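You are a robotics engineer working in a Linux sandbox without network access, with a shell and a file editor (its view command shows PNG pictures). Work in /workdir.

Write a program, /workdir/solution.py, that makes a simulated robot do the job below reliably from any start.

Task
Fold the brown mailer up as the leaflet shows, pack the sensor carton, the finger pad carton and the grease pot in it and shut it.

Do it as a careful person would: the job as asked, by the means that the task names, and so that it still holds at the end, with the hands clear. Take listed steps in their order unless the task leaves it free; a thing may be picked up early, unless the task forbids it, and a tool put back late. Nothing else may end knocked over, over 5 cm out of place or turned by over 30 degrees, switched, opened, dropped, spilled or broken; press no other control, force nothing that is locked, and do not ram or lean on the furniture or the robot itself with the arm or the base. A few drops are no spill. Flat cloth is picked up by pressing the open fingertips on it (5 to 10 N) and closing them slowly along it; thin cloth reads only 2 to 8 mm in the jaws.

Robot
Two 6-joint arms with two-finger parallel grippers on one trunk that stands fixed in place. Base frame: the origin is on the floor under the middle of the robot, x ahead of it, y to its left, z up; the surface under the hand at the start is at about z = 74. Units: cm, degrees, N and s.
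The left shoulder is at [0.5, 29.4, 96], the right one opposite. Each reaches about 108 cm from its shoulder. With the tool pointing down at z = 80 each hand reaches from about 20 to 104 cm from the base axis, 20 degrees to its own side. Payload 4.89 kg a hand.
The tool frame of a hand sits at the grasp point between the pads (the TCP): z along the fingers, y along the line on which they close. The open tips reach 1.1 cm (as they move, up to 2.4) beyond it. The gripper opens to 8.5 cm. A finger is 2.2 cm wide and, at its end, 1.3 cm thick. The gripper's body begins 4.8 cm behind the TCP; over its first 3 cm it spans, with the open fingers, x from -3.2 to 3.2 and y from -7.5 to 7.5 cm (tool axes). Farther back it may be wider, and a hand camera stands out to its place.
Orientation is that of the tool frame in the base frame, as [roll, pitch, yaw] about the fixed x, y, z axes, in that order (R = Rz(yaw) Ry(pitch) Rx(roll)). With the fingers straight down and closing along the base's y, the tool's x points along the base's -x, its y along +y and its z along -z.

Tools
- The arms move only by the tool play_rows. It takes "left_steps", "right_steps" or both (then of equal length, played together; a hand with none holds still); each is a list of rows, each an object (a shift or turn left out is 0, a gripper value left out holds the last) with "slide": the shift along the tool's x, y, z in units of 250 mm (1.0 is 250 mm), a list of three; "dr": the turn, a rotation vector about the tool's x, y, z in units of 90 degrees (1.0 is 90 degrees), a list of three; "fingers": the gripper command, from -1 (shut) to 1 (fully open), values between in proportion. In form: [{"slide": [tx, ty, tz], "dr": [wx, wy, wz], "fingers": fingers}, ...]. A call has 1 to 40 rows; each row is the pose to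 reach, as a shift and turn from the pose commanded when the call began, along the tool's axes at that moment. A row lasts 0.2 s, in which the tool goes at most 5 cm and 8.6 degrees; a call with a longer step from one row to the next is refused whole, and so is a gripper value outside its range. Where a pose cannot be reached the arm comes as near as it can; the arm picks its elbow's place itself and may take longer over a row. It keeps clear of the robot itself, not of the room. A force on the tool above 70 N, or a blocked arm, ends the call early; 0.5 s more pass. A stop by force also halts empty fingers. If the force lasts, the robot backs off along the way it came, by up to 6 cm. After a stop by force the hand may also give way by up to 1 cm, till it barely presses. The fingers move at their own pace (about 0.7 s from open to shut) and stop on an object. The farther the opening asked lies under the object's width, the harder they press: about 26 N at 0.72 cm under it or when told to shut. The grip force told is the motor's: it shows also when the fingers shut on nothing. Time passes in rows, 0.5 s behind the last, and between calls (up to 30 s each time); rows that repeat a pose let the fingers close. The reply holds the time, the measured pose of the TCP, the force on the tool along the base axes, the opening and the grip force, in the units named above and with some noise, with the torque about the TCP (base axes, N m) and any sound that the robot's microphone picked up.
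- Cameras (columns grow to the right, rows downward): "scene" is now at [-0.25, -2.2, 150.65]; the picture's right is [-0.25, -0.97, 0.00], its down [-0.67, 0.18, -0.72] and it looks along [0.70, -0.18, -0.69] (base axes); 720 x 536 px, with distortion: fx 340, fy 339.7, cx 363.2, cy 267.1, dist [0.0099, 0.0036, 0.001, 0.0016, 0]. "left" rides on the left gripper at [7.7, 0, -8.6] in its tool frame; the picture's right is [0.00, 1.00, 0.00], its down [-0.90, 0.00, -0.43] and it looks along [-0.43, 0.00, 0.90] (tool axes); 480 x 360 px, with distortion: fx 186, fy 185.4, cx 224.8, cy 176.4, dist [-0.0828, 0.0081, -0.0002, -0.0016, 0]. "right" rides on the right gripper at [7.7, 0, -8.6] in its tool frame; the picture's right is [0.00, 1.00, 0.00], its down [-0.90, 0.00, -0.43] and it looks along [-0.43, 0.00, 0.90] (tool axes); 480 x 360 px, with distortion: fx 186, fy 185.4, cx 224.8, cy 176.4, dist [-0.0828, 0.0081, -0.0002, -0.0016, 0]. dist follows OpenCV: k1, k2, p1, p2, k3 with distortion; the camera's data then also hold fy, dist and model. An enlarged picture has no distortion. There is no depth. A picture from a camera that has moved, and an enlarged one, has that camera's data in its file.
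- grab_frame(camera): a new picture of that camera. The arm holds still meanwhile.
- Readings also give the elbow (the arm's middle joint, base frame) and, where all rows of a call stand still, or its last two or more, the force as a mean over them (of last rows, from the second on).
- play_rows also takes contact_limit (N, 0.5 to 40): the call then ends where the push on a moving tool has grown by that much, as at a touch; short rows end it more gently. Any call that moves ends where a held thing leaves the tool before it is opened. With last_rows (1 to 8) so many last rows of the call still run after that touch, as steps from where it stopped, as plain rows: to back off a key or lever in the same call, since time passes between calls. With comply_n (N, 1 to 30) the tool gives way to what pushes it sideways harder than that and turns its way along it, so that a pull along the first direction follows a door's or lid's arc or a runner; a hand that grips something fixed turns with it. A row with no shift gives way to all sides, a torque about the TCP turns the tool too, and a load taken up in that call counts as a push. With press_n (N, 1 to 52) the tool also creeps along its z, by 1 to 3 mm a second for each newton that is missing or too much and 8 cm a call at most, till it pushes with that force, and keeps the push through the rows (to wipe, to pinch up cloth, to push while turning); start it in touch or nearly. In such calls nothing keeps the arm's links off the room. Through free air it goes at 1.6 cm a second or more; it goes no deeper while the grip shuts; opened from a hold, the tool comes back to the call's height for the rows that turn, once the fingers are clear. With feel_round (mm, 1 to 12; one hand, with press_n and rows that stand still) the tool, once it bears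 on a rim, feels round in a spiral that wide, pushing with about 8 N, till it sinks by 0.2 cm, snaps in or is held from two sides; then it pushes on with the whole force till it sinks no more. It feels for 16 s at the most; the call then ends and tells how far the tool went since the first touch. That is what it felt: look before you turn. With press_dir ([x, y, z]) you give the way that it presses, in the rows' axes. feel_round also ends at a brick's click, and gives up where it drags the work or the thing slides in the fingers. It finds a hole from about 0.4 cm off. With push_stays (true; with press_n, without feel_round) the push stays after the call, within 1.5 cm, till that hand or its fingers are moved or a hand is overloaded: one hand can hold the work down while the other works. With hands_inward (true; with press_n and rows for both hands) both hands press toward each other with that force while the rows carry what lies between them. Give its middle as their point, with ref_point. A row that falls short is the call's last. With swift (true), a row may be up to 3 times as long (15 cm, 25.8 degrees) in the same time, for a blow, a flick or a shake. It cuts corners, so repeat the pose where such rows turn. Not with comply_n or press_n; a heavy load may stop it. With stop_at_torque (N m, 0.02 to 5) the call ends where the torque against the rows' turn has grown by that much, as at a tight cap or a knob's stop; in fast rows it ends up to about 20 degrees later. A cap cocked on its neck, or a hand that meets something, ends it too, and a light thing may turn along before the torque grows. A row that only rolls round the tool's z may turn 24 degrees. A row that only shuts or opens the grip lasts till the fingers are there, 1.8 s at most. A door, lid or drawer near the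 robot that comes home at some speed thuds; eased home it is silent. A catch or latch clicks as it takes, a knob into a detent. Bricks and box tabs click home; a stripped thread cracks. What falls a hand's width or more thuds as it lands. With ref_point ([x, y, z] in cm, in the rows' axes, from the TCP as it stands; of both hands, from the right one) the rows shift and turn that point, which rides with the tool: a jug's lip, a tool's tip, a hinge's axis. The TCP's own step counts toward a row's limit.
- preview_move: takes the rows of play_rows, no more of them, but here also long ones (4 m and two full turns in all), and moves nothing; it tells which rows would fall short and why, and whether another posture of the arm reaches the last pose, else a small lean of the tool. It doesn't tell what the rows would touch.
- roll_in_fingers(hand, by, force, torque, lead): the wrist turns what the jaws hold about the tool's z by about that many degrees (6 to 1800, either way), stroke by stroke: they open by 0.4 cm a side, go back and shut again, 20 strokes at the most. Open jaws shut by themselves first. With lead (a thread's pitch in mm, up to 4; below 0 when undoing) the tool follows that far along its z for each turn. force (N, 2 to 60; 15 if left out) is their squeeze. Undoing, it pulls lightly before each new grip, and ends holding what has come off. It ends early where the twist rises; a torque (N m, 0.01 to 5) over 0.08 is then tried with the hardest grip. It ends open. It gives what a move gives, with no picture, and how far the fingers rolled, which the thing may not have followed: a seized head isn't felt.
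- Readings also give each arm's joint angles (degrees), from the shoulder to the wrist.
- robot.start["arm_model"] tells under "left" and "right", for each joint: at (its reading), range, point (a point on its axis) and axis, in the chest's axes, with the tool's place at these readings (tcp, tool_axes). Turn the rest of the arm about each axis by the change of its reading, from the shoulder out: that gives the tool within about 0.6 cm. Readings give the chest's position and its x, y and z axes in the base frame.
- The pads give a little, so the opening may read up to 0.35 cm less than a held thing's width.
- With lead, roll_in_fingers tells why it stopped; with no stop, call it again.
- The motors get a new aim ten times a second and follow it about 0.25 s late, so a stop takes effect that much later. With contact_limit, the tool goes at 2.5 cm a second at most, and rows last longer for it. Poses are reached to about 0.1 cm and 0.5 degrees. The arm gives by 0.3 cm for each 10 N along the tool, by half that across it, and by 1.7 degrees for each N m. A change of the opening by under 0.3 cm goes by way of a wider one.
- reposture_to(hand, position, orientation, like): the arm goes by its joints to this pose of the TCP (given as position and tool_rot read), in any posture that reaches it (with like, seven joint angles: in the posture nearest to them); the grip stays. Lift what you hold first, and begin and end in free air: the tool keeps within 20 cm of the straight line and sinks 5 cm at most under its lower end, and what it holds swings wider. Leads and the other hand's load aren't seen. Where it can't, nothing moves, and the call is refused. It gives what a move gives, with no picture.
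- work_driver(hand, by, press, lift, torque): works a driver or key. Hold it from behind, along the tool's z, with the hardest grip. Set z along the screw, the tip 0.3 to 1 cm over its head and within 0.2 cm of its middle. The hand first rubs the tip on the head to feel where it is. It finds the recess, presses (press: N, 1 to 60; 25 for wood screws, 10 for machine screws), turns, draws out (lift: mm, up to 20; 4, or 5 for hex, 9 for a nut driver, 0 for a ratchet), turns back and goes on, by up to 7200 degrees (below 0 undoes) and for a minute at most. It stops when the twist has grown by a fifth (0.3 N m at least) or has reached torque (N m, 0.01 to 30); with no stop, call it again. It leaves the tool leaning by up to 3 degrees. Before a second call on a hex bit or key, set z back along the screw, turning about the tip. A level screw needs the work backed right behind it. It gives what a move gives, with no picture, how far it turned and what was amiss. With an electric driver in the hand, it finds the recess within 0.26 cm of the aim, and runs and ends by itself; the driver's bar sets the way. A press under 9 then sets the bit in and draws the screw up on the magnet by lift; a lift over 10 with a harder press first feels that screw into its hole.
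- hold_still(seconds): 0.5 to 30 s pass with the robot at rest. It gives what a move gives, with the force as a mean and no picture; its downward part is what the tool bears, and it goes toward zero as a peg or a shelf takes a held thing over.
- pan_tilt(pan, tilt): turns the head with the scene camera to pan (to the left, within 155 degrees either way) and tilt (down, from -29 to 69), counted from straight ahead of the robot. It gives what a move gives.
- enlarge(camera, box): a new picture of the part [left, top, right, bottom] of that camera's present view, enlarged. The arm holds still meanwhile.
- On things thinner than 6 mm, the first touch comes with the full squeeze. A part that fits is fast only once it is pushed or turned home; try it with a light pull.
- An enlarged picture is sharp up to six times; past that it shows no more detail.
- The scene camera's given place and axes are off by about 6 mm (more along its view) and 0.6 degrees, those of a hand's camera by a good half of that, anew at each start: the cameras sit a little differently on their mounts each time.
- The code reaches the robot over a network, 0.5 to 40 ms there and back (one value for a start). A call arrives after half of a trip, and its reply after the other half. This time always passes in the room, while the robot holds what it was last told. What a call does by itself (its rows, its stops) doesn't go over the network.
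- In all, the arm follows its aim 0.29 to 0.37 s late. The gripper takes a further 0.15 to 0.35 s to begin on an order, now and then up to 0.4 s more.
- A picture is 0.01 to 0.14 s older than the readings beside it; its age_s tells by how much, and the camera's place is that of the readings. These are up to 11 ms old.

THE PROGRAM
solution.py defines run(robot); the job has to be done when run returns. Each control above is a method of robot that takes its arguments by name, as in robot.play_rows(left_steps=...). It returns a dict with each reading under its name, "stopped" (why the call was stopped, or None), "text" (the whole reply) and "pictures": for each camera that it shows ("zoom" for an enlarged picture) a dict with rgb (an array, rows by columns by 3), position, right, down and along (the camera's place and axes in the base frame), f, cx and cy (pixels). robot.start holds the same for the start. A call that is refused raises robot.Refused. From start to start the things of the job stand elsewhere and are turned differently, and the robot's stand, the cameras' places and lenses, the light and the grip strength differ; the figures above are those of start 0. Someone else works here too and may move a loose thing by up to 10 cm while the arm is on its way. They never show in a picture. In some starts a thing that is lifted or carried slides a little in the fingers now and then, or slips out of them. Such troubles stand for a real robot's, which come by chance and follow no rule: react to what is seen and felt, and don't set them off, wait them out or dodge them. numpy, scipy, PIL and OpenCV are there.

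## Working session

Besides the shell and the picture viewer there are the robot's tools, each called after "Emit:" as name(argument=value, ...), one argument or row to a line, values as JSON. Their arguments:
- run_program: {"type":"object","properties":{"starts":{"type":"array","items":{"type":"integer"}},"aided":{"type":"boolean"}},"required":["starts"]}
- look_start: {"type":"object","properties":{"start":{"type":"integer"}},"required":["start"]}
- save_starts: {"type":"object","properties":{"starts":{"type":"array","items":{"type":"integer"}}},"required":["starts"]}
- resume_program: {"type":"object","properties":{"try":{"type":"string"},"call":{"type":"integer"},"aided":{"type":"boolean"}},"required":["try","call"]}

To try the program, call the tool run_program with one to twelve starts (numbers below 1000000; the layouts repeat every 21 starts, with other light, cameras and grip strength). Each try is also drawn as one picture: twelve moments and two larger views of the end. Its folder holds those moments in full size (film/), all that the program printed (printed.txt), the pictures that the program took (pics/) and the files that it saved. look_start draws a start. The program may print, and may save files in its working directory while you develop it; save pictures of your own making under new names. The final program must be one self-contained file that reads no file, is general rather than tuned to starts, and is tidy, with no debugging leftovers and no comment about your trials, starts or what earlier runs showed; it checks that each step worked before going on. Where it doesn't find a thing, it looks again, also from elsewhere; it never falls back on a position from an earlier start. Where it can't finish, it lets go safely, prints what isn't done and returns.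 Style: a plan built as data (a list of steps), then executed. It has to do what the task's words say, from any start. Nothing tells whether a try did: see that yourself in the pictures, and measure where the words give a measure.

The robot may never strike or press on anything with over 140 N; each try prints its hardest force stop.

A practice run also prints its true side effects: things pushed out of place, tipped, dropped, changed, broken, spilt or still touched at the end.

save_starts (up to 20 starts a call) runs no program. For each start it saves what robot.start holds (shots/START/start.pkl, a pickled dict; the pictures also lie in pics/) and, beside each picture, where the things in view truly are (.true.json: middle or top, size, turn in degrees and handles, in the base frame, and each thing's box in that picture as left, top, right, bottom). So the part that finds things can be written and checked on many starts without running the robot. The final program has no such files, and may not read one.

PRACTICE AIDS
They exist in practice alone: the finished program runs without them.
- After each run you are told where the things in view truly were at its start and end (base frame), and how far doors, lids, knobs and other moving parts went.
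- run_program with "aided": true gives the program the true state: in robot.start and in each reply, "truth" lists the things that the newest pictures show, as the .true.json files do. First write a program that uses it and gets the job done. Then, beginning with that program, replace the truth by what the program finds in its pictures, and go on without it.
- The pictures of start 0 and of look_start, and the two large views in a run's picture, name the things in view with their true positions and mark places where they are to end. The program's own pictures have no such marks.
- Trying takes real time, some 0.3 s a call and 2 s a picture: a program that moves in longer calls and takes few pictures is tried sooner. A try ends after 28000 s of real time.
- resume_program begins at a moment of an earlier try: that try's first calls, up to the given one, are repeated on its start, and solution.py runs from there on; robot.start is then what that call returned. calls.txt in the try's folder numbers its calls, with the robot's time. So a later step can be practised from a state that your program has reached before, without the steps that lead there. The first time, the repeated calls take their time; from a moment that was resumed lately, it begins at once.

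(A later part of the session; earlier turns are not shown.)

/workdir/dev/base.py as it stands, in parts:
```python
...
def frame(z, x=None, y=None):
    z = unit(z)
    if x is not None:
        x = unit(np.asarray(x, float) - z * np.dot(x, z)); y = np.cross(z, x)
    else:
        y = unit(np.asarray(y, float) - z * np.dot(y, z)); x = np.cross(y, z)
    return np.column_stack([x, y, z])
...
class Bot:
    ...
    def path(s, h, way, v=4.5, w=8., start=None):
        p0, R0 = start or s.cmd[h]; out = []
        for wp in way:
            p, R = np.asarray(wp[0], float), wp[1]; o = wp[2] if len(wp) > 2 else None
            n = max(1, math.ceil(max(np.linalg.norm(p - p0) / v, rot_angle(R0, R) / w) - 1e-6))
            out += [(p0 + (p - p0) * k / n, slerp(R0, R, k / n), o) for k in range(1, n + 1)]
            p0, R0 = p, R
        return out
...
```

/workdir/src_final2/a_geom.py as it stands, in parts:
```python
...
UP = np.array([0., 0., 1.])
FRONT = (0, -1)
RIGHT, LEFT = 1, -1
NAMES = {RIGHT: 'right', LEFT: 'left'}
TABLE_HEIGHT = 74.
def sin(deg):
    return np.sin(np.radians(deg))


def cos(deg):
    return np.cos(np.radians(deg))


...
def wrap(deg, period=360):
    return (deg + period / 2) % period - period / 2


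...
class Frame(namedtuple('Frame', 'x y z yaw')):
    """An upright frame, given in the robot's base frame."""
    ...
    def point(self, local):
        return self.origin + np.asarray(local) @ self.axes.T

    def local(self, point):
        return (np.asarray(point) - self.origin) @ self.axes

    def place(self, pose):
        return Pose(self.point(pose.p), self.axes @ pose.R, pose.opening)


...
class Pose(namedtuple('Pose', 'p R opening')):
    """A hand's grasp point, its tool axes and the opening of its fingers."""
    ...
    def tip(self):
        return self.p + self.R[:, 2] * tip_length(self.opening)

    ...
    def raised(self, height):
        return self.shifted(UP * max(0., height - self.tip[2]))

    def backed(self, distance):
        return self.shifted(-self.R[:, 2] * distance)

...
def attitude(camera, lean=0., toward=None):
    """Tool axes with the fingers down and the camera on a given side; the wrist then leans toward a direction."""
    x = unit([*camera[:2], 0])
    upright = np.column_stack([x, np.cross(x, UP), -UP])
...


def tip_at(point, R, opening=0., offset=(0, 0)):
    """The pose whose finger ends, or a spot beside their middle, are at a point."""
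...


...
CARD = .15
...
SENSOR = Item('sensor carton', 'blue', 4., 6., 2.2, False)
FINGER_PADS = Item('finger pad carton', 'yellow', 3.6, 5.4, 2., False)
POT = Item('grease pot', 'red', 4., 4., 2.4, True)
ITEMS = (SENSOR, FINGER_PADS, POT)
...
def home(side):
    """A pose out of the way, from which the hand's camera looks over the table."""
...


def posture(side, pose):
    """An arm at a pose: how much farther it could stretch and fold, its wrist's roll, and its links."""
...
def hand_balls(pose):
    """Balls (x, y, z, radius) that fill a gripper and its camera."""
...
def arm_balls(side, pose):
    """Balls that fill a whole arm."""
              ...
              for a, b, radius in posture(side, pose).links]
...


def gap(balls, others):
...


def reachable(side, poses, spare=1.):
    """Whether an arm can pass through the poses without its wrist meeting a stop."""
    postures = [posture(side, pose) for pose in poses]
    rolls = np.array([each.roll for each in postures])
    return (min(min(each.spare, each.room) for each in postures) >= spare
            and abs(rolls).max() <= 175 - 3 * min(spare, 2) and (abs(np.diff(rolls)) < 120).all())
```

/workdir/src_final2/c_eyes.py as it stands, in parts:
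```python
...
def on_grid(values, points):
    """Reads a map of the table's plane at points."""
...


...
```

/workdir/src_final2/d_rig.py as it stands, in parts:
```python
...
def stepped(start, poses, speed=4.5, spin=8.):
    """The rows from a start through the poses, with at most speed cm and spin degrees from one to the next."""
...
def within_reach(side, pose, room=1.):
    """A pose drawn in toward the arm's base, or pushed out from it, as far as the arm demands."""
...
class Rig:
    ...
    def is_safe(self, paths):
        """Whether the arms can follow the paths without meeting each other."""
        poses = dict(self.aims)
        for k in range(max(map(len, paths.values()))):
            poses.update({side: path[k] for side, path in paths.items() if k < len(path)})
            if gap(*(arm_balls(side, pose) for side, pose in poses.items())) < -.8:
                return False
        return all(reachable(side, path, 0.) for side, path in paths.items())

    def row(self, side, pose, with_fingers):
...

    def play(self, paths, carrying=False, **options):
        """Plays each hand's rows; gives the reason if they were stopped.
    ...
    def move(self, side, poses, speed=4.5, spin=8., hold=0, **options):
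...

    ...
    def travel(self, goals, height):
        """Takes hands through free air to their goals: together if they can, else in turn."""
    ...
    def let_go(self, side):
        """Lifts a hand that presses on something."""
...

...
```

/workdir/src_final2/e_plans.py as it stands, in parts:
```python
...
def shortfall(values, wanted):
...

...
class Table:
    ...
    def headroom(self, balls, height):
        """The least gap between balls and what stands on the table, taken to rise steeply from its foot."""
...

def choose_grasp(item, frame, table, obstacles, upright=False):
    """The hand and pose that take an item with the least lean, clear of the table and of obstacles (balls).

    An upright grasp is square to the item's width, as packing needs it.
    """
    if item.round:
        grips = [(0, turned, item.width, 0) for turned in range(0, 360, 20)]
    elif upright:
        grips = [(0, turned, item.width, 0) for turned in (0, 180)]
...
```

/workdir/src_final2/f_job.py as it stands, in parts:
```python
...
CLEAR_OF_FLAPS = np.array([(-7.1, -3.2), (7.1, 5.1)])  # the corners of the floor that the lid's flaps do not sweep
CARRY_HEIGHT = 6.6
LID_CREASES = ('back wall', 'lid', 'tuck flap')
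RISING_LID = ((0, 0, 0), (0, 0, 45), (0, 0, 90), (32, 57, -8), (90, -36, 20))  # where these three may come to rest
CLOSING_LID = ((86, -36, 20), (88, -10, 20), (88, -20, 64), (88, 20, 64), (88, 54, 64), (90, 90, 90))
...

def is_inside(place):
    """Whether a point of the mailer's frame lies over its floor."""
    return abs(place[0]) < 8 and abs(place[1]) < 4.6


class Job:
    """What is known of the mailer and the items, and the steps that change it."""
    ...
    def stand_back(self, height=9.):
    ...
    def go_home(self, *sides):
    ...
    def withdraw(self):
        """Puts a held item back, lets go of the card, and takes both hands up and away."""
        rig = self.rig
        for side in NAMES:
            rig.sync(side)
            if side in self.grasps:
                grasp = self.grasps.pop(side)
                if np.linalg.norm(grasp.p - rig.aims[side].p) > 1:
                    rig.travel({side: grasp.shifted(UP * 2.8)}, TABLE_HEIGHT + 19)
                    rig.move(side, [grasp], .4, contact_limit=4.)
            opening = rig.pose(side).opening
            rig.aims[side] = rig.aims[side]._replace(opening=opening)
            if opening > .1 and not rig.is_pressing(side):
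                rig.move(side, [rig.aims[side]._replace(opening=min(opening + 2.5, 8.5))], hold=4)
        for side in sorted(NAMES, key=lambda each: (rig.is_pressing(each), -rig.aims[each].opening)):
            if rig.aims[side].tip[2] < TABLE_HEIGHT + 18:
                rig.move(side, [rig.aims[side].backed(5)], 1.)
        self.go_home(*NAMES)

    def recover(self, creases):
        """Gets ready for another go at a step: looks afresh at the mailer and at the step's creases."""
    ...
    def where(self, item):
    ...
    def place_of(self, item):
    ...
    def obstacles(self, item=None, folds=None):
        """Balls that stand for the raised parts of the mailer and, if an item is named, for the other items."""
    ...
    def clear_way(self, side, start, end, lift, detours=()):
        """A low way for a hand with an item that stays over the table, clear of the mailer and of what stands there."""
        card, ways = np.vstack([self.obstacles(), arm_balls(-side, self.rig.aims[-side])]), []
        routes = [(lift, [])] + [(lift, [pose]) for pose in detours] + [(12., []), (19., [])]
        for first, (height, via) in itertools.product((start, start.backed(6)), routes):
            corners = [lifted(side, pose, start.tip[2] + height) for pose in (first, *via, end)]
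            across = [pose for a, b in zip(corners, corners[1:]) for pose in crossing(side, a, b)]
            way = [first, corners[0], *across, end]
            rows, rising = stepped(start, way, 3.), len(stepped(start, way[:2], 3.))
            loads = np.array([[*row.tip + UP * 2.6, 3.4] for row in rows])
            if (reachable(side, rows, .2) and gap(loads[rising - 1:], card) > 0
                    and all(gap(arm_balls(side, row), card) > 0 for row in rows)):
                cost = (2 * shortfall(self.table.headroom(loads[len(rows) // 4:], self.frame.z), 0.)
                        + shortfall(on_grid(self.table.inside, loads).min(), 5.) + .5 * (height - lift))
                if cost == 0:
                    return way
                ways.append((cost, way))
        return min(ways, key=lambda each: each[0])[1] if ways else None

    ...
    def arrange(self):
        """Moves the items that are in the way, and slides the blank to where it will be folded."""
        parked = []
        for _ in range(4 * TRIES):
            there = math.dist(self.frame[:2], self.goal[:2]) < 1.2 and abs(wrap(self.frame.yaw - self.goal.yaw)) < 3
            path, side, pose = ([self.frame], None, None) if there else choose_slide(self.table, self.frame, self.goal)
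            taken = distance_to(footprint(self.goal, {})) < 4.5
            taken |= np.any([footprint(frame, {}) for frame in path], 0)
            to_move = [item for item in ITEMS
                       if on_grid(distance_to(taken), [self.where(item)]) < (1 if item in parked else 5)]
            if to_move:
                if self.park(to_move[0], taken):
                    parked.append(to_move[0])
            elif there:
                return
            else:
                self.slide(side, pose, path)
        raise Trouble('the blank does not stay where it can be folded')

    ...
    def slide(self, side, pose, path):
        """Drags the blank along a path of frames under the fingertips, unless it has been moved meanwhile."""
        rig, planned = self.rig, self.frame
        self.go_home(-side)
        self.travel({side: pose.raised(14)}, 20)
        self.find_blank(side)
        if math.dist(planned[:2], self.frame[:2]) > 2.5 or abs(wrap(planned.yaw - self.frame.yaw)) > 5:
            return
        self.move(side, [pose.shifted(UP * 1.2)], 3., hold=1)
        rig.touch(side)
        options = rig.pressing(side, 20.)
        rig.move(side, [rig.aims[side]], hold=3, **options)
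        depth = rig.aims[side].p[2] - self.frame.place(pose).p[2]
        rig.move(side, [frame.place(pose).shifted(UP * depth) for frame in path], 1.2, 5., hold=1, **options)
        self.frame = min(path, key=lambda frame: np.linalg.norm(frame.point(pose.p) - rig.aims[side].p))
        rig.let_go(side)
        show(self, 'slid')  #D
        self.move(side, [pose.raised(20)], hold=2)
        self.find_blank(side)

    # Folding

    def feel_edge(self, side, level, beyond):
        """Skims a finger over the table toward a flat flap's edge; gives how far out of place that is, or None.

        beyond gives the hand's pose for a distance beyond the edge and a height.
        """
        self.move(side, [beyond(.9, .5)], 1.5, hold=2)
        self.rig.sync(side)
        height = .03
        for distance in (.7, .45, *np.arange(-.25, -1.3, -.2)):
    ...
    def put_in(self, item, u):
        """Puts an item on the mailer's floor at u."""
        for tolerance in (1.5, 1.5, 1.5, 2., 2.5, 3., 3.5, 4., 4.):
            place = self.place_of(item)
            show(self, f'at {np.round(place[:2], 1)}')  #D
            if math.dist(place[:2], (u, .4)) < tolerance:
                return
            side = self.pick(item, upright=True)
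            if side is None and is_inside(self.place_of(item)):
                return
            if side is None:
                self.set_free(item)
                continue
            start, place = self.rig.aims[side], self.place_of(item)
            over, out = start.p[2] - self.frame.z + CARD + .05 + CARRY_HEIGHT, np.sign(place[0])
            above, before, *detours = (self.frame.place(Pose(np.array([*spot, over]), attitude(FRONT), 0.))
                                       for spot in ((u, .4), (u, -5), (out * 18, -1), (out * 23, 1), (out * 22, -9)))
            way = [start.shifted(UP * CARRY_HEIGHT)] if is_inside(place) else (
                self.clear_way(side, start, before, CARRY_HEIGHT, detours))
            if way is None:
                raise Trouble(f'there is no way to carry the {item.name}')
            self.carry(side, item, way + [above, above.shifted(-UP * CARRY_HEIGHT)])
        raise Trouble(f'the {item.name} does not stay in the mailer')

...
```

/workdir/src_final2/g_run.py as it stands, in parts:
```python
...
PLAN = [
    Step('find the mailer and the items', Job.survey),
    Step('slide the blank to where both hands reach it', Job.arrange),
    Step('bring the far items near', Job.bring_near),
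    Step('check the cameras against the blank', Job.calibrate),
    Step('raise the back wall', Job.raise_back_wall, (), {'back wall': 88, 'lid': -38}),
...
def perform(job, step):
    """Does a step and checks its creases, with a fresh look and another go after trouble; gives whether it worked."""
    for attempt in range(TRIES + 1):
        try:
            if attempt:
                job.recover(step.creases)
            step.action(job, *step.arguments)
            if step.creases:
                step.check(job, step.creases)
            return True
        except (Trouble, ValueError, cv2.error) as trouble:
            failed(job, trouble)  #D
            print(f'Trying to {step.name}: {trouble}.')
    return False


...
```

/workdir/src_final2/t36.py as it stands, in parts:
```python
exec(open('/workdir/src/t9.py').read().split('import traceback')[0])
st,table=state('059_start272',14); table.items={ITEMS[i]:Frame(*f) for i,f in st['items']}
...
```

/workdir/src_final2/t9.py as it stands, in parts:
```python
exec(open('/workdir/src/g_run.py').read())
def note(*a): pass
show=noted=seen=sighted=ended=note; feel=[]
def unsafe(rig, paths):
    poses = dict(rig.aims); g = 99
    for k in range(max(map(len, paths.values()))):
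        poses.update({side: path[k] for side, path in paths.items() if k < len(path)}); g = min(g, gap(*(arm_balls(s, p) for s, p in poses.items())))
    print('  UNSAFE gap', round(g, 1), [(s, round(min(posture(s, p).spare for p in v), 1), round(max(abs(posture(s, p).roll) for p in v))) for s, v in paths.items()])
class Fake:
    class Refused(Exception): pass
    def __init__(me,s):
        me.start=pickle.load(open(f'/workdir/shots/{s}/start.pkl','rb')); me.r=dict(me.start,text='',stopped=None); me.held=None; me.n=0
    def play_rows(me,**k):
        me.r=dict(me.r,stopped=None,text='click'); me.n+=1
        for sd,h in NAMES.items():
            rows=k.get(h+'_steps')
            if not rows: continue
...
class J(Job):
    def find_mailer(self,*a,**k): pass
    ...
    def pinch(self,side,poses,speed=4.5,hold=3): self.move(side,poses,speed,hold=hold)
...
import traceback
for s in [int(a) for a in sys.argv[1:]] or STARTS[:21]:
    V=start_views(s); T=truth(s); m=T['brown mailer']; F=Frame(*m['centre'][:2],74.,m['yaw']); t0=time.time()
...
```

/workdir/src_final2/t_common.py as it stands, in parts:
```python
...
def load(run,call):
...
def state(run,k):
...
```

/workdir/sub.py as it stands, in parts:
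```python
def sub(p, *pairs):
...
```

View /workdir/dev/m515b.png

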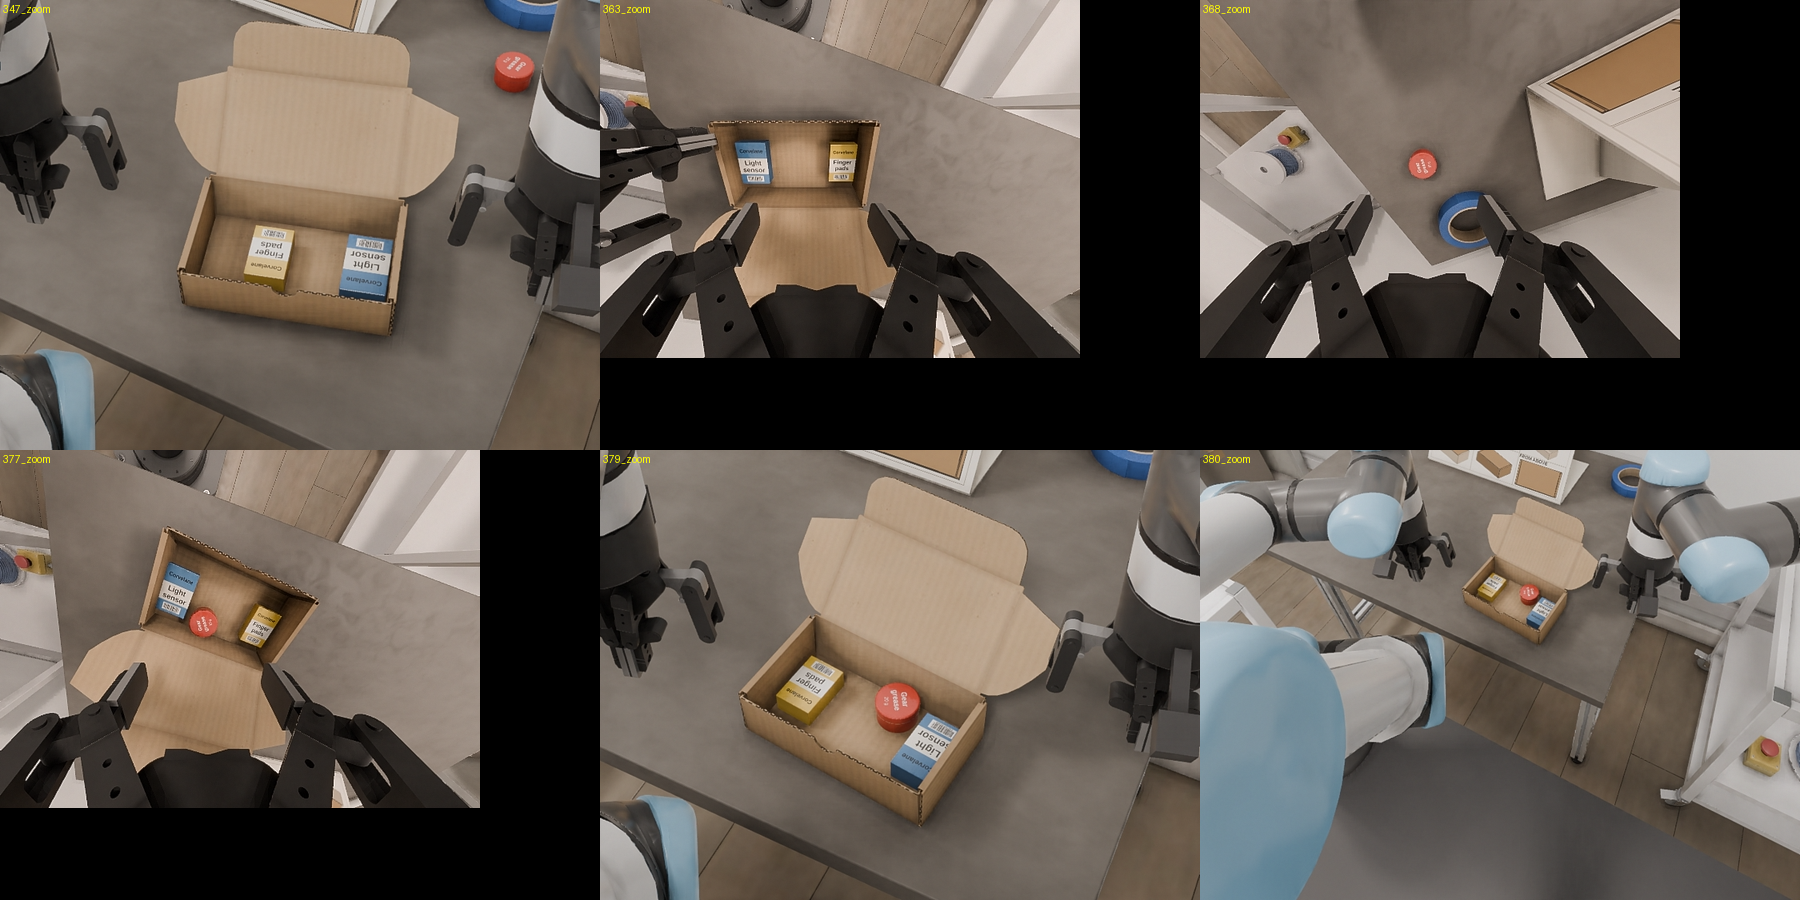

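```bash
cd /workdir && cat > src/t44.py <<'EOF'
def note(*a): pass
show=noted=seen=sighted=ended=unsafe=note; feel=[]
class R0:
    def __init__(me): me.start=pickle.load(open(f'/workdir/shots/{STARTS[0]}/start.pkl','rb'))
def job_at(run,k):
    st,table=state(run,k); job=Job(R0()); job.frame,job.goal,job.near,job.folds=Frame(*st['frame']),Frame(*st['goal']),st['near'],st['folds']
    job.table=table; table.items={ITEMS[i]:Frame(*f) for i,f in st['items']}; job.rig.aims={s:home(s) for s in NAMES}; return job
def plan(job,item,u):
    g=choose_grasp(item,job.where(item),job.table,job.obstacles(item),True)
    if g is None: return None
    side,start=g; start=start._replace(opening=0.); place=job.place_of(item)
    over,out=start.p[2]-job.frame.z+CARD+.05+CARRY_HEIGHT,np.sign(place[0])
    above,before,*det=(job.frame.place(Pose(np.array([*spot,over]),attitude(FRONT),0.)) for spot in ((u,.4),(u,-5),(out*18,-1),(out*23,1),(out*22,-9)))
    way=job.clear_way(side,start,before,CARRY_HEIGHT,det)
    if way is None: return side,None,None,None
    rows=stepped(start,way,.7,3.); card=job.obstacles()
    gh=[gap(hand_balls(r._replace(opening=item.width)),card) for r in rows]; ga=[gap(arm_balls(side,r),card) for r in rows]
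    gl=[gap(np.array([[*r.tip+UP*.4,2.3]]),card) for r in rows]
    return side,[np.round(job.frame.local(p.tip)).astype(int).tolist() for p in way],(round(min(gh),1),round(min(ga),1),round(min(gl),1)),np.round(job.frame.local(rows[int(np.argmin(gh))].tip),1)
if __name__=='__main__' and len(sys.argv)==1:
    job=job_at('068_start515',15); print(job.frame,job.folds)
    v=load('068_start515',333); print({k:round(t['now']) for k,t in v.d['truth'].items() if 'now' in t})
    print(plan(job,POT,-.2))
    job.frame=Frame(45.53,26.28,74.,-74.3)
    for x in (77.2,77.7,78.2):
        for y in (16,16.9,17.8):
            job.table.items[POT]=Frame(x,y,74.,0); print(x,y,plan(job,POT,-.2))
EOF
./ot t44.py
```

```text
Frame(x=np.float64(45.19524197960455), y=np.float64(26.44813639738205), z=np.float64(74.0), yaw=np.float64(-74.90401192521983)) {'back wall': 86, 'lid': -36, 'tuck flap': 20, 'left back ear': np.float64(85.73813576295319), 'right back ear': np.float64(88.6300648892638), 'left front ear': np.float64(90.0), 'right front ear': np.float64(90.0), 'front wall': np.float64(86.42871105862115), 'left outer wall': np.float64(88.42514246142568), 'left wall top': 90, 'left inner wall': 90, 'right outer wall': np.float64(89.47937258113623), 'right wall top': 90, 'right inner wall': 90}
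{'right lid wing': 0, 'right back ear': 89, 'tuck flap': 22, 'lid': -38, 'right inner wall': 90, 'right wall top': 89, 'right outer wall': 89, 'back wall': 86, 'left inner wall': 85, 'left lid wing': 0, 'left wall top': 94, 'left back ear': 89, 'left outer wall': 90, 'right front ear': 89, 'front wall': 86, 'left front ear': 89}
(-1, [[18, 29, 1], [18, 29, 7], [18, -1, 7], [0, -5, 7], [0, -5, 7]], (np.float64(-0.7), np.float64(-0.7), np.float64(0.2)), array([17.9,  9.4,  7.4]))
77.2 16 (-1, [[18, 28, 1], [18, 28, 7], [18, -1, 7], [0, -5, 7], [0, -5, 7]], (np.float64(-0.6), np.float64(-0.6), np.float64(0.2)), array([18.2,  9.3,  7.4]))
77.2 16.9 (-1, [[18, 28, 1], [18, 28, 7], [23, 1, 7], [0, -5, 7], [0, -5, 7]], (np.float64(1.2), np.float64(1.2), np.float64(0.2)), array([21.1, 10.4,  7.4]))
77.2 17.8 (-1, [[17, 28, 1], [17, 28, 7], [23, 1, 7], [0, -5, 7], [0, -5, 7]], (np.float64(0.9), np.float64(0.9), np.float64(0.2)), array([20.8, 10.5,  7.4]))
77.7 16 (-1, [[19, 28, 1], [19, 28, 7], [18, -1, 7], [0, -5, 7], [0, -5, 7]], (np.float64(-0.6), np.float64(-0.6), np.float64(0.2)), array([18.2,  9.4,  7.4]))
77.7 16.9 (-1, [[18, 28, 1], [18, 28, 7], [18, -1, 7], [0, -5, 7], [0, -5, 7]], (np.float64(-0.7), np.float64(-0.7), np.float64(0.2)), array([17.9,  9.3,  7.4]))
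77.7 17.8 (-1, [[17, 29, 1], [17, 29, 7], [23, 1, 7], [0, -5, 7], [0, -5, 7]], (np.float64(1.0), np.float64(1.0), np.float64(0.2)), array([20.9, 10.5,  7.4]))
78.2 16 (-1, [[19, 29, 1], [19, 29, 7], [18, -1, 7], [0, -5, 7], [0, -5, 7]], (np.float64(-0.6), np.float64(-0.6), np.float64(0.2)), array([18.3,  9.3,  7.4]))
78.2 16.9 (-1, [[18, 29, 1], [18, 29, 7], [18, -1, 7], [0, -5, 7], [0, -5, 7]], (np.float64(-0.6), np.float64(-0.6), np.float64(0.2)), array([18. ,  9.4,  7.4]))
78.2 17.8 (-1, [[17, 29, 1], [17, 29, 7], [23, 1, 7], [0, -5, 7], [0, -5, 7]], (np.float64(1.0), np.float64(1.0), np.float64(0.2)), array([21. , 10.4,  7.4]))
```

```bash
cd /workdir && for f in $(grep -l "JUMP brown" runs/0[4-6]*/log.txt); do awk -v f=$f '/^== /{s=$2} /JUMP brown/{print f, "step", s, $0}' $f | cut -c1-170; done
python3 - <<'EOF'
s=open('/workdir/src/t9.py').read()
head=s[:s.index('for s in [int(a)')]
open('/workdir/src/t45.py','w').write(head+'''
def unsafe(rig, paths):
    poses = dict(rig.aims); g = 99
    for k in range(max(map(len, paths.values()))):
        poses.update({side: path[k] for side, path in paths.items() if k < len(path)}); g = min(g, gap(*(arm_balls(s, p) for s, p in poses.items())))
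    print('  UNSAFE gap', round(g, 1), 'now',round(gap(*(arm_balls(s, p) for s, p in rig.aims.items())),1), [(s, 'spare',round(min(posture(s, p).spare for p in v), 1),'room',round(min(posture(s, p).room for p in v), 1), round(max(abs(posture(s, p).roll) for p in v))) for s, v in paths.items()])
st,table=state('068_start515',17)
fake=Fake(STARTS[0]); fake.items={}; job=J(fake); job.go_home(*NAMES); job.near=LEFT; job.table=table; job.goal=Frame(*st['goal']); job.folds=st['folds']; job.step='x'; job.idx=17
job.frame=Frame(43.2,29.,74.,-97.); job.stand_back()
for f in (job.fold_lid_flaps,job.withdraw):
    try: f()
    except Trouble as t: print('TROUBLE',t,[f'{f.name}:{f.line}' for f in traceback.extract_tb(t.__traceback__)][1:3]); print({s:(np.round(job.frame.local(p.tip),1),np.round(posture(s,p)[:3],1)) for s,p in job.rig.aims.items()})
''')
EOF
./ot t45.py
```

```text
runs/042_start0/log.txt step 10 #315 JUMP brown mailer [60.4, -26.0, 74.1] [56.8, -25.4, 74.1] [ 47.  50. 104.] [ 87. -14.  80.]
runs/042_start0/log.txt step 10 #316 JUMP brown mailer [56.8, -25.4, 74.1] [54.8, -24.1, 74.1] [ 47.  50. 104.] [ 87. -14.  77.]
runs/042_start13/log.txt step 13 #371 JUMP brown mailer [55.0, -19.2, 74.1] [51.0, -34.4, 75.0] [57. -0. 90.] [ 49. -37.  91.]
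runs/047_start151/log.txt step 11 #265 JUMP brown mailer [61.7, -17.9, 95.6] [60.3, -18.2, 74.1] [ 60. -12.  99.] [ 60. -26.  99.]
runs/047_start167/log.txt step 11 #256 JUMP brown mailer [52.7, -25.3, 95.4] [53.9, -29.5, 78.5] [ 51. -19.  99.] [ 52. -34.  99.]
runs/050_start171/log.txt step 1 #24 JUMP brown mailer [59.1, -38.5, 74.1] [60.7, -26.5, 74.1] [ 47.  50. 104.] [ 62. -10.  73.]
  UNSAFE gap 4.8 now 4.8 [(-1, 'spare', 63.1, 'room', -0.6, 103)]
TROUBLE the arms cannot take that way ['fold_lid_flaps:self.move(side, [on_tuck(side, 40 + 6 * k, 120 - 10 * k) for k in range(1, 6)], 1.5, hold=1)', 'move:stopped = self.rig.move(side, [self.frame.place(pose) for pose in poses], speed, spin, hold)']
{1: (array([ 9.4, -3.7,  5.3]), array([31.6, 33.6, 34.5])), -1: (array([-3. , 11.2, 12.3]), array([ 61.2,   4. , -97. ]))}
  UNSAFE gap 4.2 now 4.8 [(-1, 'spare', 62.4, 'room', -1.9, 99)]
TROUBLE the arms cannot take that way ['withdraw:rig.move(side, [rig.aims[side].backed(5)], 1.)', 'move:return self.play({side: rows + rows[-1:] * hold}, **options)']
{1: (array([ 9.4, -3.7,  5.3]), array([31.6, 33.6, 34.5])), -1: (array([-3. , 11.2, 12.3]), array([ 61.2,   4. , -97. ]))}
```

```bash
cd /workdir && cat > src/t46.py <<'EOF'
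rows=[]
for d in sorted(glob.glob('/workdir/runs/06[0-25]_start*')+glob.glob('/workdir/runs/05[5-9]_start*')):
    w=[]
    for k in range(5,20):
        if os.path.exists(f'{d}/state_{k}.pkl'):
            st=pickle.load(open(f'{d}/state_{k}.pkl','rb')); f,g=Frame(*st['frame']),Frame(*st['goal'])
            w.append((math.dist(f[:2],g[:2]),abs(wrap(f.yaw-g.yaw))))
    if w: rows.append((*np.max(w,0).round(1),d[-12:]))
a=np.array([r[:2] for r in rows]); print(len(a),np.percentile(a,[50,90,97,100],axis=0))
print(sorted(rows)[-6:]); print(sorted(rows,key=lambda r:r[1])[-6:])
EOF
./ot t46.py; grep -n "^def within_reach" -B2 -A8 src/d_rig.py | head -5; sed -n 1,60p src/b_poses.py | grep -n "def " ; nproc
```

```text
100 [[1.    2.5  ]
 [1.7   4.21 ]
 [1.903 4.721]
 [2.5   6.2  ]]
[(np.float64(1.8), np.float64(3.8), '061_start303'), (np.float64(1.9), np.float64(3.1), '061_start302'), (np.float64(1.9), np.float64(3.7), '059_start279'), (np.float64(2.0), np.float64(1.2), '062_start328'), (np.float64(2.1), np.float64(2.2), '065_start428'), (np.float64(2.5), np.float64(2.4), '059_start280')]
[(np.float64(0.7), np.float64(4.7), '056_start240'), (np.float64(0.8), np.float64(4.7), '058_start262'), (np.float64(1.4), np.float64(4.7), '058_start270'), (np.float64(1.3), np.float64(5.4), '065_start430'), (np.float64(0.6), np.float64(6.1), '062_start312'), (np.float64(0.8), np.float64(6.2), '065_start425')]
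13-
14-
15:def within_reach(side, pose, room=1.):
16-    """A pose drawn in toward the arm's base, or pushed out from it, as far as the arm demands."""
17-    inward = unit((arm_base(side) - pose.p) * (1, 1, 0))
7:def spoke(out, deg):
12:def pushing(point, normal, R):
19:def standing(u, v, R):
24:def aside(side):
28:def flap_holder(side, camera=1, lean=15., out=12.8):
33:def floor_holder(side):
38:def rim_holder(side, overhang):
43:def ridge(u, wall, lid):
48:def over_ridge(side, u, wall, lid, deep, lean=0., opening=0.):
54:def on_tuck(side, lid, tuck, opening=0.):
58:def on_lid(side, opening=0.):
2
```

```bash
cd /workdir && cat > src/t47.py <<'EOF'
exec(open('/workdir/src/t44.py').read().split('def plan')[0])
def plan(job,item,u):
    g=choose_grasp(item,job.where(item),job.table,job.obstacles(item),True)
    if g is None: return None
    side,start=g; start=start._replace(opening=0.); place=job.place_of(item)
    over,out=start.p[2]-job.frame.z+CARD+.05+CARRY_HEIGHT,np.sign(place[0])
    above,before,*det=(job.frame.place(Pose(np.array([*spot,over]),attitude(FRONT),0.)) for spot in SPOTS(u,out))
    t0=time.time(); way=job.clear_way(side,start,before,CARRY_HEIGHT,det); dt=time.time()-t0
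    if way is None: return None
    rows=stepped(way[1],way[2:],.8,3.); card=job.obstacles()
    gh=[gap(arm_balls(side,r._replace(opening=item.width)),card) for r in rows]
    gl=[gap(np.array([[*r.tip+UP*.6+r.R[:,0]*k*(item.length-item.width)/2,2.2] for k in (-1,1)]),card[card[:,2]>79.5]) for r in rows]
    return min(gh),min(gl),max(r.tip[2] for r in rows)-74,on_grid(job.table.inside,[r.tip for r in rows]).min(),dt,*place[:2],*job.frame.local(rows[int(np.argmin(gh))].tip)[:2]
SPOTS=eval(sys.argv[1])
out=[]
for d in sorted(glob.glob('/workdir/runs/06[0258]_start*')):
    for k,item,u in ((13,SENSOR,2.4),(14,FINGER_PADS,-2.4),(15,POT,-.2)):
        if os.path.exists(f'{d}/state_{k}.pkl'):
            r=plan(job_at(os.path.basename(d),k),item,u)
            if r: out.append((np.round(r,1),d[-12:],item.name[0]))
a=np.array([o[0] for o in out]); np.set_printoptions(suppress=True,linewidth=150)
print(len(a)); print(np.percentile(a[:,:5],[0,3,10,25,50,90,100],axis=0)); print('high',(a[:,2]>9).sum())
for o in sorted(out,key=lambda o:min(o[0][:2]))[:12]: print(*o)
EOF
time ./ot t47.py "lambda u,out: ((u,.4),(u,-5),(out*18,-1),(out*23,1),(out*22,-9))"
```

```text
111
[[-0.7   0.2   7.    2.3   0.1 ]
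 [-0.14  0.49  7.    3.03  0.1 ]
 [ 0.4   1.3   7.    4.3   0.1 ]
 [ 1.45  2.35  7.    7.2   0.2 ]
 [ 1.5   4.9   7.1   8.4   0.2 ]
 [ 2.    7.9   7.5  11.1   1.8 ]
 [ 2.1  11.4  12.3  13.3   2.7 ]]
high 1
[-0.7  3.   7.5  4.3  2.3 17.7 28.8 17.9  9.2] 068_start515 g
[-0.3  4.1  7.5  4.   2.1 21.4 27.7 19.2  9.1] 065_start431 g
[-0.2  4.3  7.5  4.2  2.2 21.9 27.3 19.4  9.2] 062_start326 g
[-0.2  4.3  7.5  4.6  1.8 21.3 23.9 19.3  9.1] 062_start332 g
[ 0.   4.5  7.5  4.9  2.1 21.9 23.4 19.5  8.5] 060_start305 g
[  0.1   1.3   7.   10.5   0.2 -47.6  21.6 -18.7   6.3] 062_start326 s
[  0.1   1.3   7.    9.5   0.3 -47.7  21.5 -18.8   6.2] 065_start431 s
[  1.5   0.2   7.   11.8   0.2 -36.6  18.  -11.3   3.1] 060_start297 s
[  0.2   0.3   7.   12.6   0.2 -33.   16.1 -19.4   8. ] 062_start328 s
[  0.2   1.5   7.1  11.9   0.5 -41.3  23.9 -19.6   7.8] 062_start332 f
[  0.2   1.3   7.    9.7   0.2 -49.2  22.3 -18.8   6.2] 068_start515 s
[  0.3   1.4   7.    9.    0.3 -37.5  15.9 -18.6   6. ] 065_start429 s
real	2m17.320s
user	1m43.030s
sys	0m20.333s
```

```bash
cd /workdir && python3 - <<'EOF'
from sub import sub
sub('f_job.py', """                cost = (2 * shortfall(self.table.headroom(loads[len(rows) // 4:], self.frame.z), 0.)
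                        + shortfall(on_grid(self.table.inside, loads).min(), 5.) + .5 * (height - lift))
""", """                passing = min(gap(hand_balls(row._replace(opening=4.)), card) for row in stepped(way[1], way[2:], 1.5))
                cost = (2 * shortfall(self.table.headroom(loads[len(rows) // 4:], self.frame.z), 0.)
                        + shortfall(on_grid(self.table.inside, loads).min(), 5.) + .5 * (height - lift)
                        + 4 * shortfall(passing, 1.2))
""")
EOF
time ./ot t47.py "lambda u,out: ((u,.4),(u,-5),(out*18,-1),(out*21,3),(out*23,1),(out*22,-9))"
```

```text
111
[[ 1.1   0.2   7.   -0.5   0.1 ]
 [ 1.33  1.1   7.    2.86  0.1 ]
 [ 1.5   1.9   7.    5.    0.2 ]
 [ 1.5   3.5   7.    6.4   0.2 ]
 [ 1.6   4.8   7.1   8.3   0.3 ]
 [ 2.    7.9   7.5  10.8   2.4 ]
 [ 2.1  11.4   7.5  13.3   4.3 ]]
high 0
[  1.5   0.2   7.   11.8   0.2 -36.6  18.  -11.3   3.1] 060_start297 s
[  1.5   0.4   7.    7.5   0.4 -36.3  17.3 -10.7   2.6] 065_start425 s
[  1.5   0.7   7.1  10.4   0.2 -31.3  18.1 -11.    1.9] 060_start301 f
[  1.5   1.1   7.    8.    0.3 -42.4  18.8 -20.    6.9] 060_start300 s
[ 1.1  4.8  7.5  2.8  3.5 21.3 23.9 21.1  9.2] 062_start332 g
[  1.5   1.1   7.1  10.8   0.2 -31.3  16.9 -11.2   1.7] 065_start427 f
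[ 1.1  4.8  7.5  2.   3.8 21.4 27.7 21.1  9.4] 065_start431 g
[ 1.2  4.8  7.5  2.4  3.  21.9 27.3 21.2  9.3] 062_start326 g
[ 1.3  4.8  7.5  3.   2.7 21.9 23.4 21.3  9.3] 060_start305 g
[  1.5   1.3   7.    9.7   0.3 -39.3  16.6 -11.    1.9] 062_start315 s
[  1.6   1.4   7.    7.2   0.2 -38.5  15.2  -6.2  -0.8] 060_start299 s
[  1.4   4.9   7.    7.2   0.5 -19.   29.  -21.4  12.7] 060_start308 s
real	2m31.079s
user	2m1.277s
sys	0m18.043s
```

```bash
cd /workdir && python3 - <<'EOF'
from sub import sub
s=open('src/f_job.py').read()
a=s.index("            rows, rising = stepped(start, way, 3.)"); b=s.index("                if cost == 0:")
s=s[:a]+"""            rows, rising = stepped(start, way, 2.), len(stepped(start, way[:2], 2.))
            loads = np.array([[*row.tip + UP * 2.6, 3.4] for row in rows])
            if (reachable(side, rows, .2) and gap(loads[rising - 1:], card) > 0
                    and all(gap(arm_balls(side, row), card) > 0 for row in rows)):
                hands = np.vstack([hand_balls(row._replace(opening=4.)) for row in rows[rising - 1:]])
                cost = (2 * shortfall(self.table.headroom(loads[len(rows) // 4:], self.frame.z), 0.)
                        + shortfall(on_grid(self.table.inside, loads).min(), 5.) + .5 * (height - lift)
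                        + 4 * shortfall(gap(hands, card), 1.) + 4 * shortfall(gap(loads[rising - 1:], card), .7))
"""+s[b:]
open('src/f_job.py','w').write(s)
s=open('src/t47.py').read()
s+="print()\nfor o in sorted(out,key=lambda o:o[0][3])[:6]: print(*o)\n"
open('src/t47.py','w').write(s)
EOF
time ./ot t47.py "lambda u,out: ((u,.4),(u,-5),(out*18,-1),(out*21,5),(out*23,1),(out*22,-9))"
```

```text
111
[[ 0.5   0.7   7.    2.5   0.1 ]
 [ 1.1   1.33  7.    3.36  0.1 ]
 [ 1.5   2.3   7.    5.6   0.2 ]
 [ 1.5   3.2   7.    7.2   0.2 ]
 [ 1.6   4.5   7.1   8.3   0.3 ]
 [ 2.    7.9   7.5  10.8   0.9 ]
 [ 2.1  11.4   7.5  14.5   4.6 ]]
high 0
[ 0.5  3.7  7.5  3.   3.1 17.7 28.8 20.4  9.6] 068_start515 g
[  1.5   0.7   7.1  10.4   0.2 -31.3  18.1 -11.    1.9] 060_start301 f
[  1.    2.    7.    7.2   0.3 -44.   17.  -19.    5.1] 060_start301 s
[  1.    2.4   7.   14.5   0.4 -21.2  26.5 -21.1  12.2] 062_start329 s
[  1.5   1.1   7.    8.    0.2 -42.4  18.8 -20.    6.9] 060_start300 s
[ 1.1  3.7  7.5  3.3  2.8 21.3 23.9 21.1  9.7] 062_start332 g
[  1.5   1.1   7.1  10.8   0.2 -31.3  16.9 -11.2   1.7] 065_start427 f
[  1.1   3.    7.1   6.3   0.4 -43.3  19.2 -18.8   4.7] 065_start430 f
[ 1.1  3.7  7.5  2.5  3.2 21.4 27.7 21.1  9.7] 065_start431 g
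[  1.1   4.8   7.    8.    0.3 -25.2  28.5 -21.   11.4] 065_start434 s
[ 1.2  3.7  7.5  3.5  2.5 21.9 23.4 21.2  9.6] 060_start305 g
[ 1.2  3.7  7.5  3.   2.9 21.9 27.3 21.2  9.8] 062_start326 g

[ 1.1  3.7  7.5  2.5  3.2 21.4 27.7 21.1  9.7] 065_start431 g
[ 1.2  3.7  7.5  3.   2.9 21.9 27.3 21.2  9.8] 062_start326 g
[ 0.5  3.7  7.5  3.   3.1 17.7 28.8 20.4  9.6] 068_start515 g
[ 1.1  3.7  7.5  3.3  2.8 21.3 23.9 21.1  9.7] 062_start332 g
[ 1.2  3.7  7.5  3.5  2.5 21.9 23.4 21.2  9.6] 060_start305 g
[ 1.5  3.7  7.5  4.5  3.  23.1 22.5 21.5  9. ] 062_start317 g
real	2m3.616s
user	1m54.464s
sys	0m5.143s
```

```bash
cd /workdir && sed -i 's#runs/06\[0258\]_start\*#runs/06[0258]_start*#' src/t47.py && time ./ot t47.py "lambda u,out: ((u,.4),(u,-5),(out*18,-1),(out*21.5,8),(out*23,1),(out*22,-9))"
```

```text
111
[[ 1.    0.7   7.    2.8   0.1 ]
 [ 1.13  0.9   7.    3.66  0.2 ]
 [ 1.5   1.3   7.    5.6   0.2 ]
 [ 1.5   2.    7.    7.6   0.2 ]
 [ 1.6   4.5   7.1   8.4   0.3 ]
 [ 2.    7.9   7.5  10.8   0.7 ]
 [ 2.1  11.4   7.5  14.5   3.7 ]]
high 0
[  1.5   0.7   7.1  10.4   0.3 -31.3  18.1 -11.    1.9] 060_start301 f
[  1.6   0.9   7.    9.8   0.7 -43.5  23.3 -11.3   2.4] 060_start293 s
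[  1.6   0.9   7.    4.8   3.5 -43.8  20.6  -6.5  -0.2] 062_start312 s
[  1.6   0.9   7.    8.9   0.6 -42.6  23.9 -11.3   2.4] 062_start314 s
[  1.6   0.9   7.   10.1   0.7 -31.2  16.2 -11.3   2.4] 062_start318 s
[  1.2   0.9   7.   14.5   0.3 -21.2  26.5 -21.4  11.1] 062_start329 s
[  1.6   0.9   7.    7.5   0.7 -36.3  17.3 -11.3   2.4] 065_start425 s
[  1.6   0.9   7.   10.1   0.8 -36.2  17.8 -11.3   2.4] 065_start426 s
[  1.6   0.9   7.    9.8   0.4 -23.7  19.6 -11.3   2.4] 065_start430 s
[  1.    2.    7.    7.2   0.3 -44.   17.  -19.    5.1] 060_start301 s
[ 1.   2.3  7.5  3.3  3.3 17.7 28.8 21.1 10.3] 068_start515 g
[  1.5   1.1   7.    8.    0.3 -42.4  18.8 -20.    6.9] 060_start300 s

[ 1.4  2.3  7.5  2.8  3.5 21.4 27.7 21.5 10.4] 065_start431 g
[ 1.5  2.3  7.5  3.3  3.7 21.9 27.3 21.5 10.3] 062_start326 g
[ 1.   2.3  7.5  3.3  3.3 17.7 28.8 21.1 10.3] 068_start515 g
[ 1.4  2.3  7.5  3.6  3.5 21.3 23.9 21.5 10.4] 062_start332 g
[ 1.5  2.3  7.5  3.8  3.4 21.9 23.4 21.6 10.3] 060_start305 g
[  1.6   0.9   7.    4.8   3.5 -43.8  20.6  -6.5  -0.2] 062_start312 s
real	2m4.123s
user	1m55.326s
sys	0m4.747s
```

```bash
cd /workdir && sed -n 20,60p src/b_poses.py; cat sub.py; grep -n "PROVOKE" src/*.py | grep -v "^src/t" 
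```

```text
    """Closed fingers with their lowest corner on the card."""
    return tip_at([u, v, CARD + 1.1 * abs(R[2, 0]) + 1.3 * abs(R[2, 1])], R)


def aside(side):
    return tip_at([side * 19, -8, 14], attitude(FRONT))


def flap_holder(side, camera=1, lean=15., out=12.8):
    """Open fingertips on a side wall that still lies flat."""
    return tip_at([side * out, 0, CARD + 1.1 * sin(lean)], attitude([side * camera, 0], lean), 7.)


def floor_holder(side):
    """Closed fingers on the floor, between the ears of their own end."""
    return standing(side * 4.7, -1.3, attitude(FRONT, 15))


def rim_holder(side, overhang):
    """Closed fingers on the front end of a finished side wall; with no overhang the lid's wing passes them."""
    return tip_at([side * (8.7 - overhang), -3.6, 5.45 + overhang * .4], attitude([side, 0], 22), 0., (-1.1, 0))


def ridge(u, wall, lid):
    """A point of the tuck flap's crease, for the angles of back wall and lid to the table."""
    return np.array([u, 5.1, CARD / 2]) + 5.18 * spoke((0, 1), wall) + 9.97 * spoke((0, 1), lid)


def over_ridge(side, u, wall, lid, deep, lean=0., opening=0.):
    """Fingers astride the tuck flap's crease, their ends deep beyond it (or short of it, below 0)."""
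    R = attitude([side, 0], lean, (0, 1))
    return tip_at(ridge(side * u, wall, lid) + R[:, 2] * deep, R, opening)


def on_tuck(side, lid, tuck, opening=0.):
    return over_ridge(side, 3., BACK_WALL_AT_REST, lid, -1.8, 90. - lid - tuck, opening)


def on_lid(side, opening=0.):
    return tip_at(ridge(side * 3., BACK_WALL_AT_REST, 90) - UP, attitude([side, 0], 20), opening)

def sub(p, *pairs):
    p='/workdir/src/'+p; s=open(p).read()
    for a,b in zip(pairs[::2],pairs[1::2]):
        assert s.count(a)==1,(s.count(a),a); s=s.replace(a,b)
    open(p,'w').write(s)
```

```bash
cd /workdir && python3 - <<'EOF'
from sub import sub
sub('f_job.py', """            above, before, *detours = (self.frame.place(Pose(np.array([*spot, over]), attitude(FRONT), 0.))
                                       for spot in ((u, .4), (u, -5), (out * 18, -1), (out * 23, 1), (out * 22, -9)))
""", """            spots = [(u, .4), (u, -5)] + [(out * wide, v) for wide, v in DETOURS]
            above, before, *detours = (self.frame.place(Pose(np.array([*spot, over]), attitude(FRONT), 0.))
                                       for spot in spots)
""",
"""CARRY_HEIGHT = 6.6
""", """CARRY_HEIGHT = 6.6
DETOURS = ((18, -1), (23, 1), (21.5, 8), (22, -9))  # places by which an item may be carried round the lid's wing
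""",
"""            if rig.aims[side].tip[2] < TABLE_HEIGHT + 18:
                rig.move(side, [rig.aims[side].backed(5)], 1.)
""", """            way_out = {side: stepped(rig.aims[side], [within_reach(side, rig.aims[side].backed(5))], 1.)}
            if rig.aims[side].tip[2] < TABLE_HEIGHT + 18 and rig.is_safe(way_out):
                rig.play(way_out)
""",
"""    # Folding

""", """    def put_back(self):
        \"\"\"Draws the open mailer back by its front wall if it has left the place where the hands reach all round it.\"\"\"
        if self.folds.get('front wall', 0.) < 60 or self.folds['lid'] > 0 or is_near(self.frame, self.goal, 3.2, 8):
            return
        choice = choose_wall_grip(self.frame, self.goal)
        if choice is None:
            return
        side, grip = choice
        ready = grip._replace(opening=3.6)
        note('PUT BACK', side, self.frame, self.goal)  #D
        self.let_go()
        self.go_home(-side)
        self.travel({side: ready.raised(8)}, 22)
        self.move(side, [ready], 1., hold=1)
        self.pinch(side, [grip], hold=4)
        astray, self.frame = self.frame, self.goal
        self.move(side, [grip], 1., 3., hold=2)
        show(self, 'drawn back')  #D
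        for item, frame in self.table.items.items():
            if is_inside(place := astray.local(frame.origin)):
                self.table.items[item] = Frame(*self.goal.point(place), frame.yaw + self.goal.yaw - astray.yaw)
        self.move(side, [ready], hold=4)
        self.stand_back(12)
        self.find_mailer()

    # Folding

""",
"""            there = math.dist(self.frame[:2], self.goal[:2]) < 1.2 and abs(wrap(self.frame.yaw - self.goal.yaw)) < 3
""", """            there = is_near(self.frame, self.goal, 1.2, 3)
""",
"""        if math.dist(planned[:2], self.frame[:2]) > 2.5 or abs(wrap(planned.yaw - self.frame.yaw)) > 5:
""", """        if not is_near(planned, self.frame, 2.5, 5):
""",
"""def is_inside(place):
""", """def is_near(frame, other, distance, angle):
    return math.dist(frame[:2], other[:2]) < distance and abs(wrap(frame.yaw - other.yaw)) < angle


def is_inside(place):
""")
sub('e_plans.py', """def choose_grasp(""", """def choose_wall_grip(start, goal):
    \"\"\"The hand, and its pose astride the front wall and above the items, that draws the mailer to a goal.\"\"\"
    choices = []
    for side, camera in itertools.product(NAMES, (1, -1)):
        pose = tip_at([side * 3.5, -5.1, 3.], attitude([side * camera, 0]))
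        way = [start.place(pose.raised(22)), start.place(pose), goal.place(pose), goal.place(pose.raised(12))]
        rows = stepped(way[0], way)
        if reachable(side, rows):
            choices.append((min(min(posture(side, row)[:2]) for row in rows) + 5 * camera, side, pose))
    return max(choices, key=lambda choice: choice[0])[1:] if choices else None


def choose_grasp(""")
sub('g_run.py', """                job.recover(step.creases)
""", """                job.recover(step.creases)
            job.put_back()
""")
sub('d_rig.py', '''        """Whether the arms can follow the paths without meeting each other."""
        poses = dict(self.aims)
        for k in range(max(map(len, paths.values()))):
            poses.update({side: path[k] for side, path in paths.items() if k < len(path)})
            if gap(*(arm_balls(side, pose) for side, pose in poses.items())) < -.8:
                return False
        return all(reachable(side, path, 0.) for side, path in paths.items())
''', '''        """Whether the arms can follow the paths without meeting each other; they may always leave a tight spot."""
        poses = dict(self.aims)
        least = min(-.8, gap_between_arms(poses) - .2)
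        for k in range(max(map(len, paths.values()))):
            poses.update({side: path[k] for side, path in paths.items() if k < len(path)})
            if gap_between_arms(poses) < least:
                return False
        return all(reachable(side, path, min(0., leeway(side, self.aims[side]) - .2)) for side, path in paths.items())
''')
sub('a_geom.py', '''def reachable(side, poses, spare=1.):
''', '''def gap_between_arms(poses):
    return gap(*(arm_balls(side, pose) for side, pose in poses.items()))


def leeway(side, pose):
    """How far an arm at a pose is from being stretched out or folded up."""
    return min(posture(side, pose)[:2])


def reachable(side, poses, spare=1.):
''')
sub('e_plans.py', "min(min(posture(side, row)[:2]) for row in rows)", "min(leeway(side, row) for row in rows)")
EOF
cat > src/t48.py <<'EOF'
exec(open('/workdir/src/t9.py').read().split('for s in [int(a)')[0])
import copy,collections
def unsafe(rig,paths): pass
J.carry=Job.carry
rng=np.random.default_rng(int(sys.argv[1])); res=collections.Counter(); t0=time.time()
dirs=sorted(glob.glob('/workdir/runs/06[0258]_start*'))
while time.time()-t0<float(sys.argv[2]):
    d=os.path.basename(rng.choice(dirs)); k=int(rng.choice([4,5,6,7,8,10,17,17,18,19]))
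    if not os.path.exists(f'/workdir/runs/{d}/state_{k}.pkl'): continue
    st,table=state(d,k)
    fake=Fake(STARTS[0]); fake.items={}; job=J(fake); job.go_home(*NAMES); job.near=st['near']; job.table=table; job.goal=g=Frame(*st['goal']); job.folds=dict(st['folds']); job.step=PLAN[k].name; job.idx=k
    a,r=rng.uniform(0,360),rng.uniform(0,10); job.frame=F=Frame(g.x+r*cos(a),g.y+r*sin(a),74.,g.yaw+rng.uniform(-30,30))
    back=rng.random()<.4; tag=('back' if back else 'plain'); what='ok'
    try:
        job.stand_back(20)
        if back:
            job.put_back()
            if job.frame!=g and k in (6,7,8,10,17,18) and not is_near(F,g,3.2,8): print('no grip',d,k,np.round(F,1))
        getattr(job,PLAN[k].action.__name__)(*PLAN[k].arguments)
    except Trouble as t:
        what='trouble'; where=[f.name for f in traceback.extract_tb(t.__traceback__)][1:3]
        if back and k not in (4,5,19): print('trouble',d,k,np.round(F,1),where)
    try: job.withdraw()
    except Trouble as t:
        what+=' STUCK'; print('STUCK',d,k,np.round(F,1),where,[f.name for f in traceback.extract_tb(t.__traceback__)][1:],{s:(np.round(job.frame.local(p.tip)),np.round(posture(s,p)[:3],1)) for s,p in job.rig.aims.items()})
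    res[tag,what]+=1
print(res)
EOF
./ot t45.py; (./ot t48.py 1 150 > /tmp/f1.txt 2>&1 & ./ot t48.py 2 150 > /tmp/f2.txt 2>&1; wait); cat /tmp/f1.txt /tmp/f2.txt | cut -c1-330
```

```text
  UNSAFE gap 4.8 now 4.8 [(-1, 'spare', 63.1, 'room', -0.6, 103)]
TROUBLE the arms cannot take that way ['fold_lid_flaps:self.move(side, [on_tuck(side, 40 + 6 * k, 120 - 10 * k) for k in range(1, 6)], 1.5, hold=1)', 'move:stopped = self.rig.move(side, [self.frame.place(pose) for pose in poses], speed, spin, hold)']
{1: (array([ 9.4, -3.7,  5.3]), array([31.6, 33.6, 34.5])), -1: (array([-3. , 11.2, 12.3]), array([ 61.2,   4. , -97. ]))}
Counter({('back', 'ok'): 42, ('plain', 'ok'): 39, ('plain', 'trouble'): 4, ('back', 'trouble'): 1})
Counter({('plain', 'ok'): 46, ('back', 'ok'): 40, ('plain', 'trouble'): 5, ('back', 'trouble'): 1})
```

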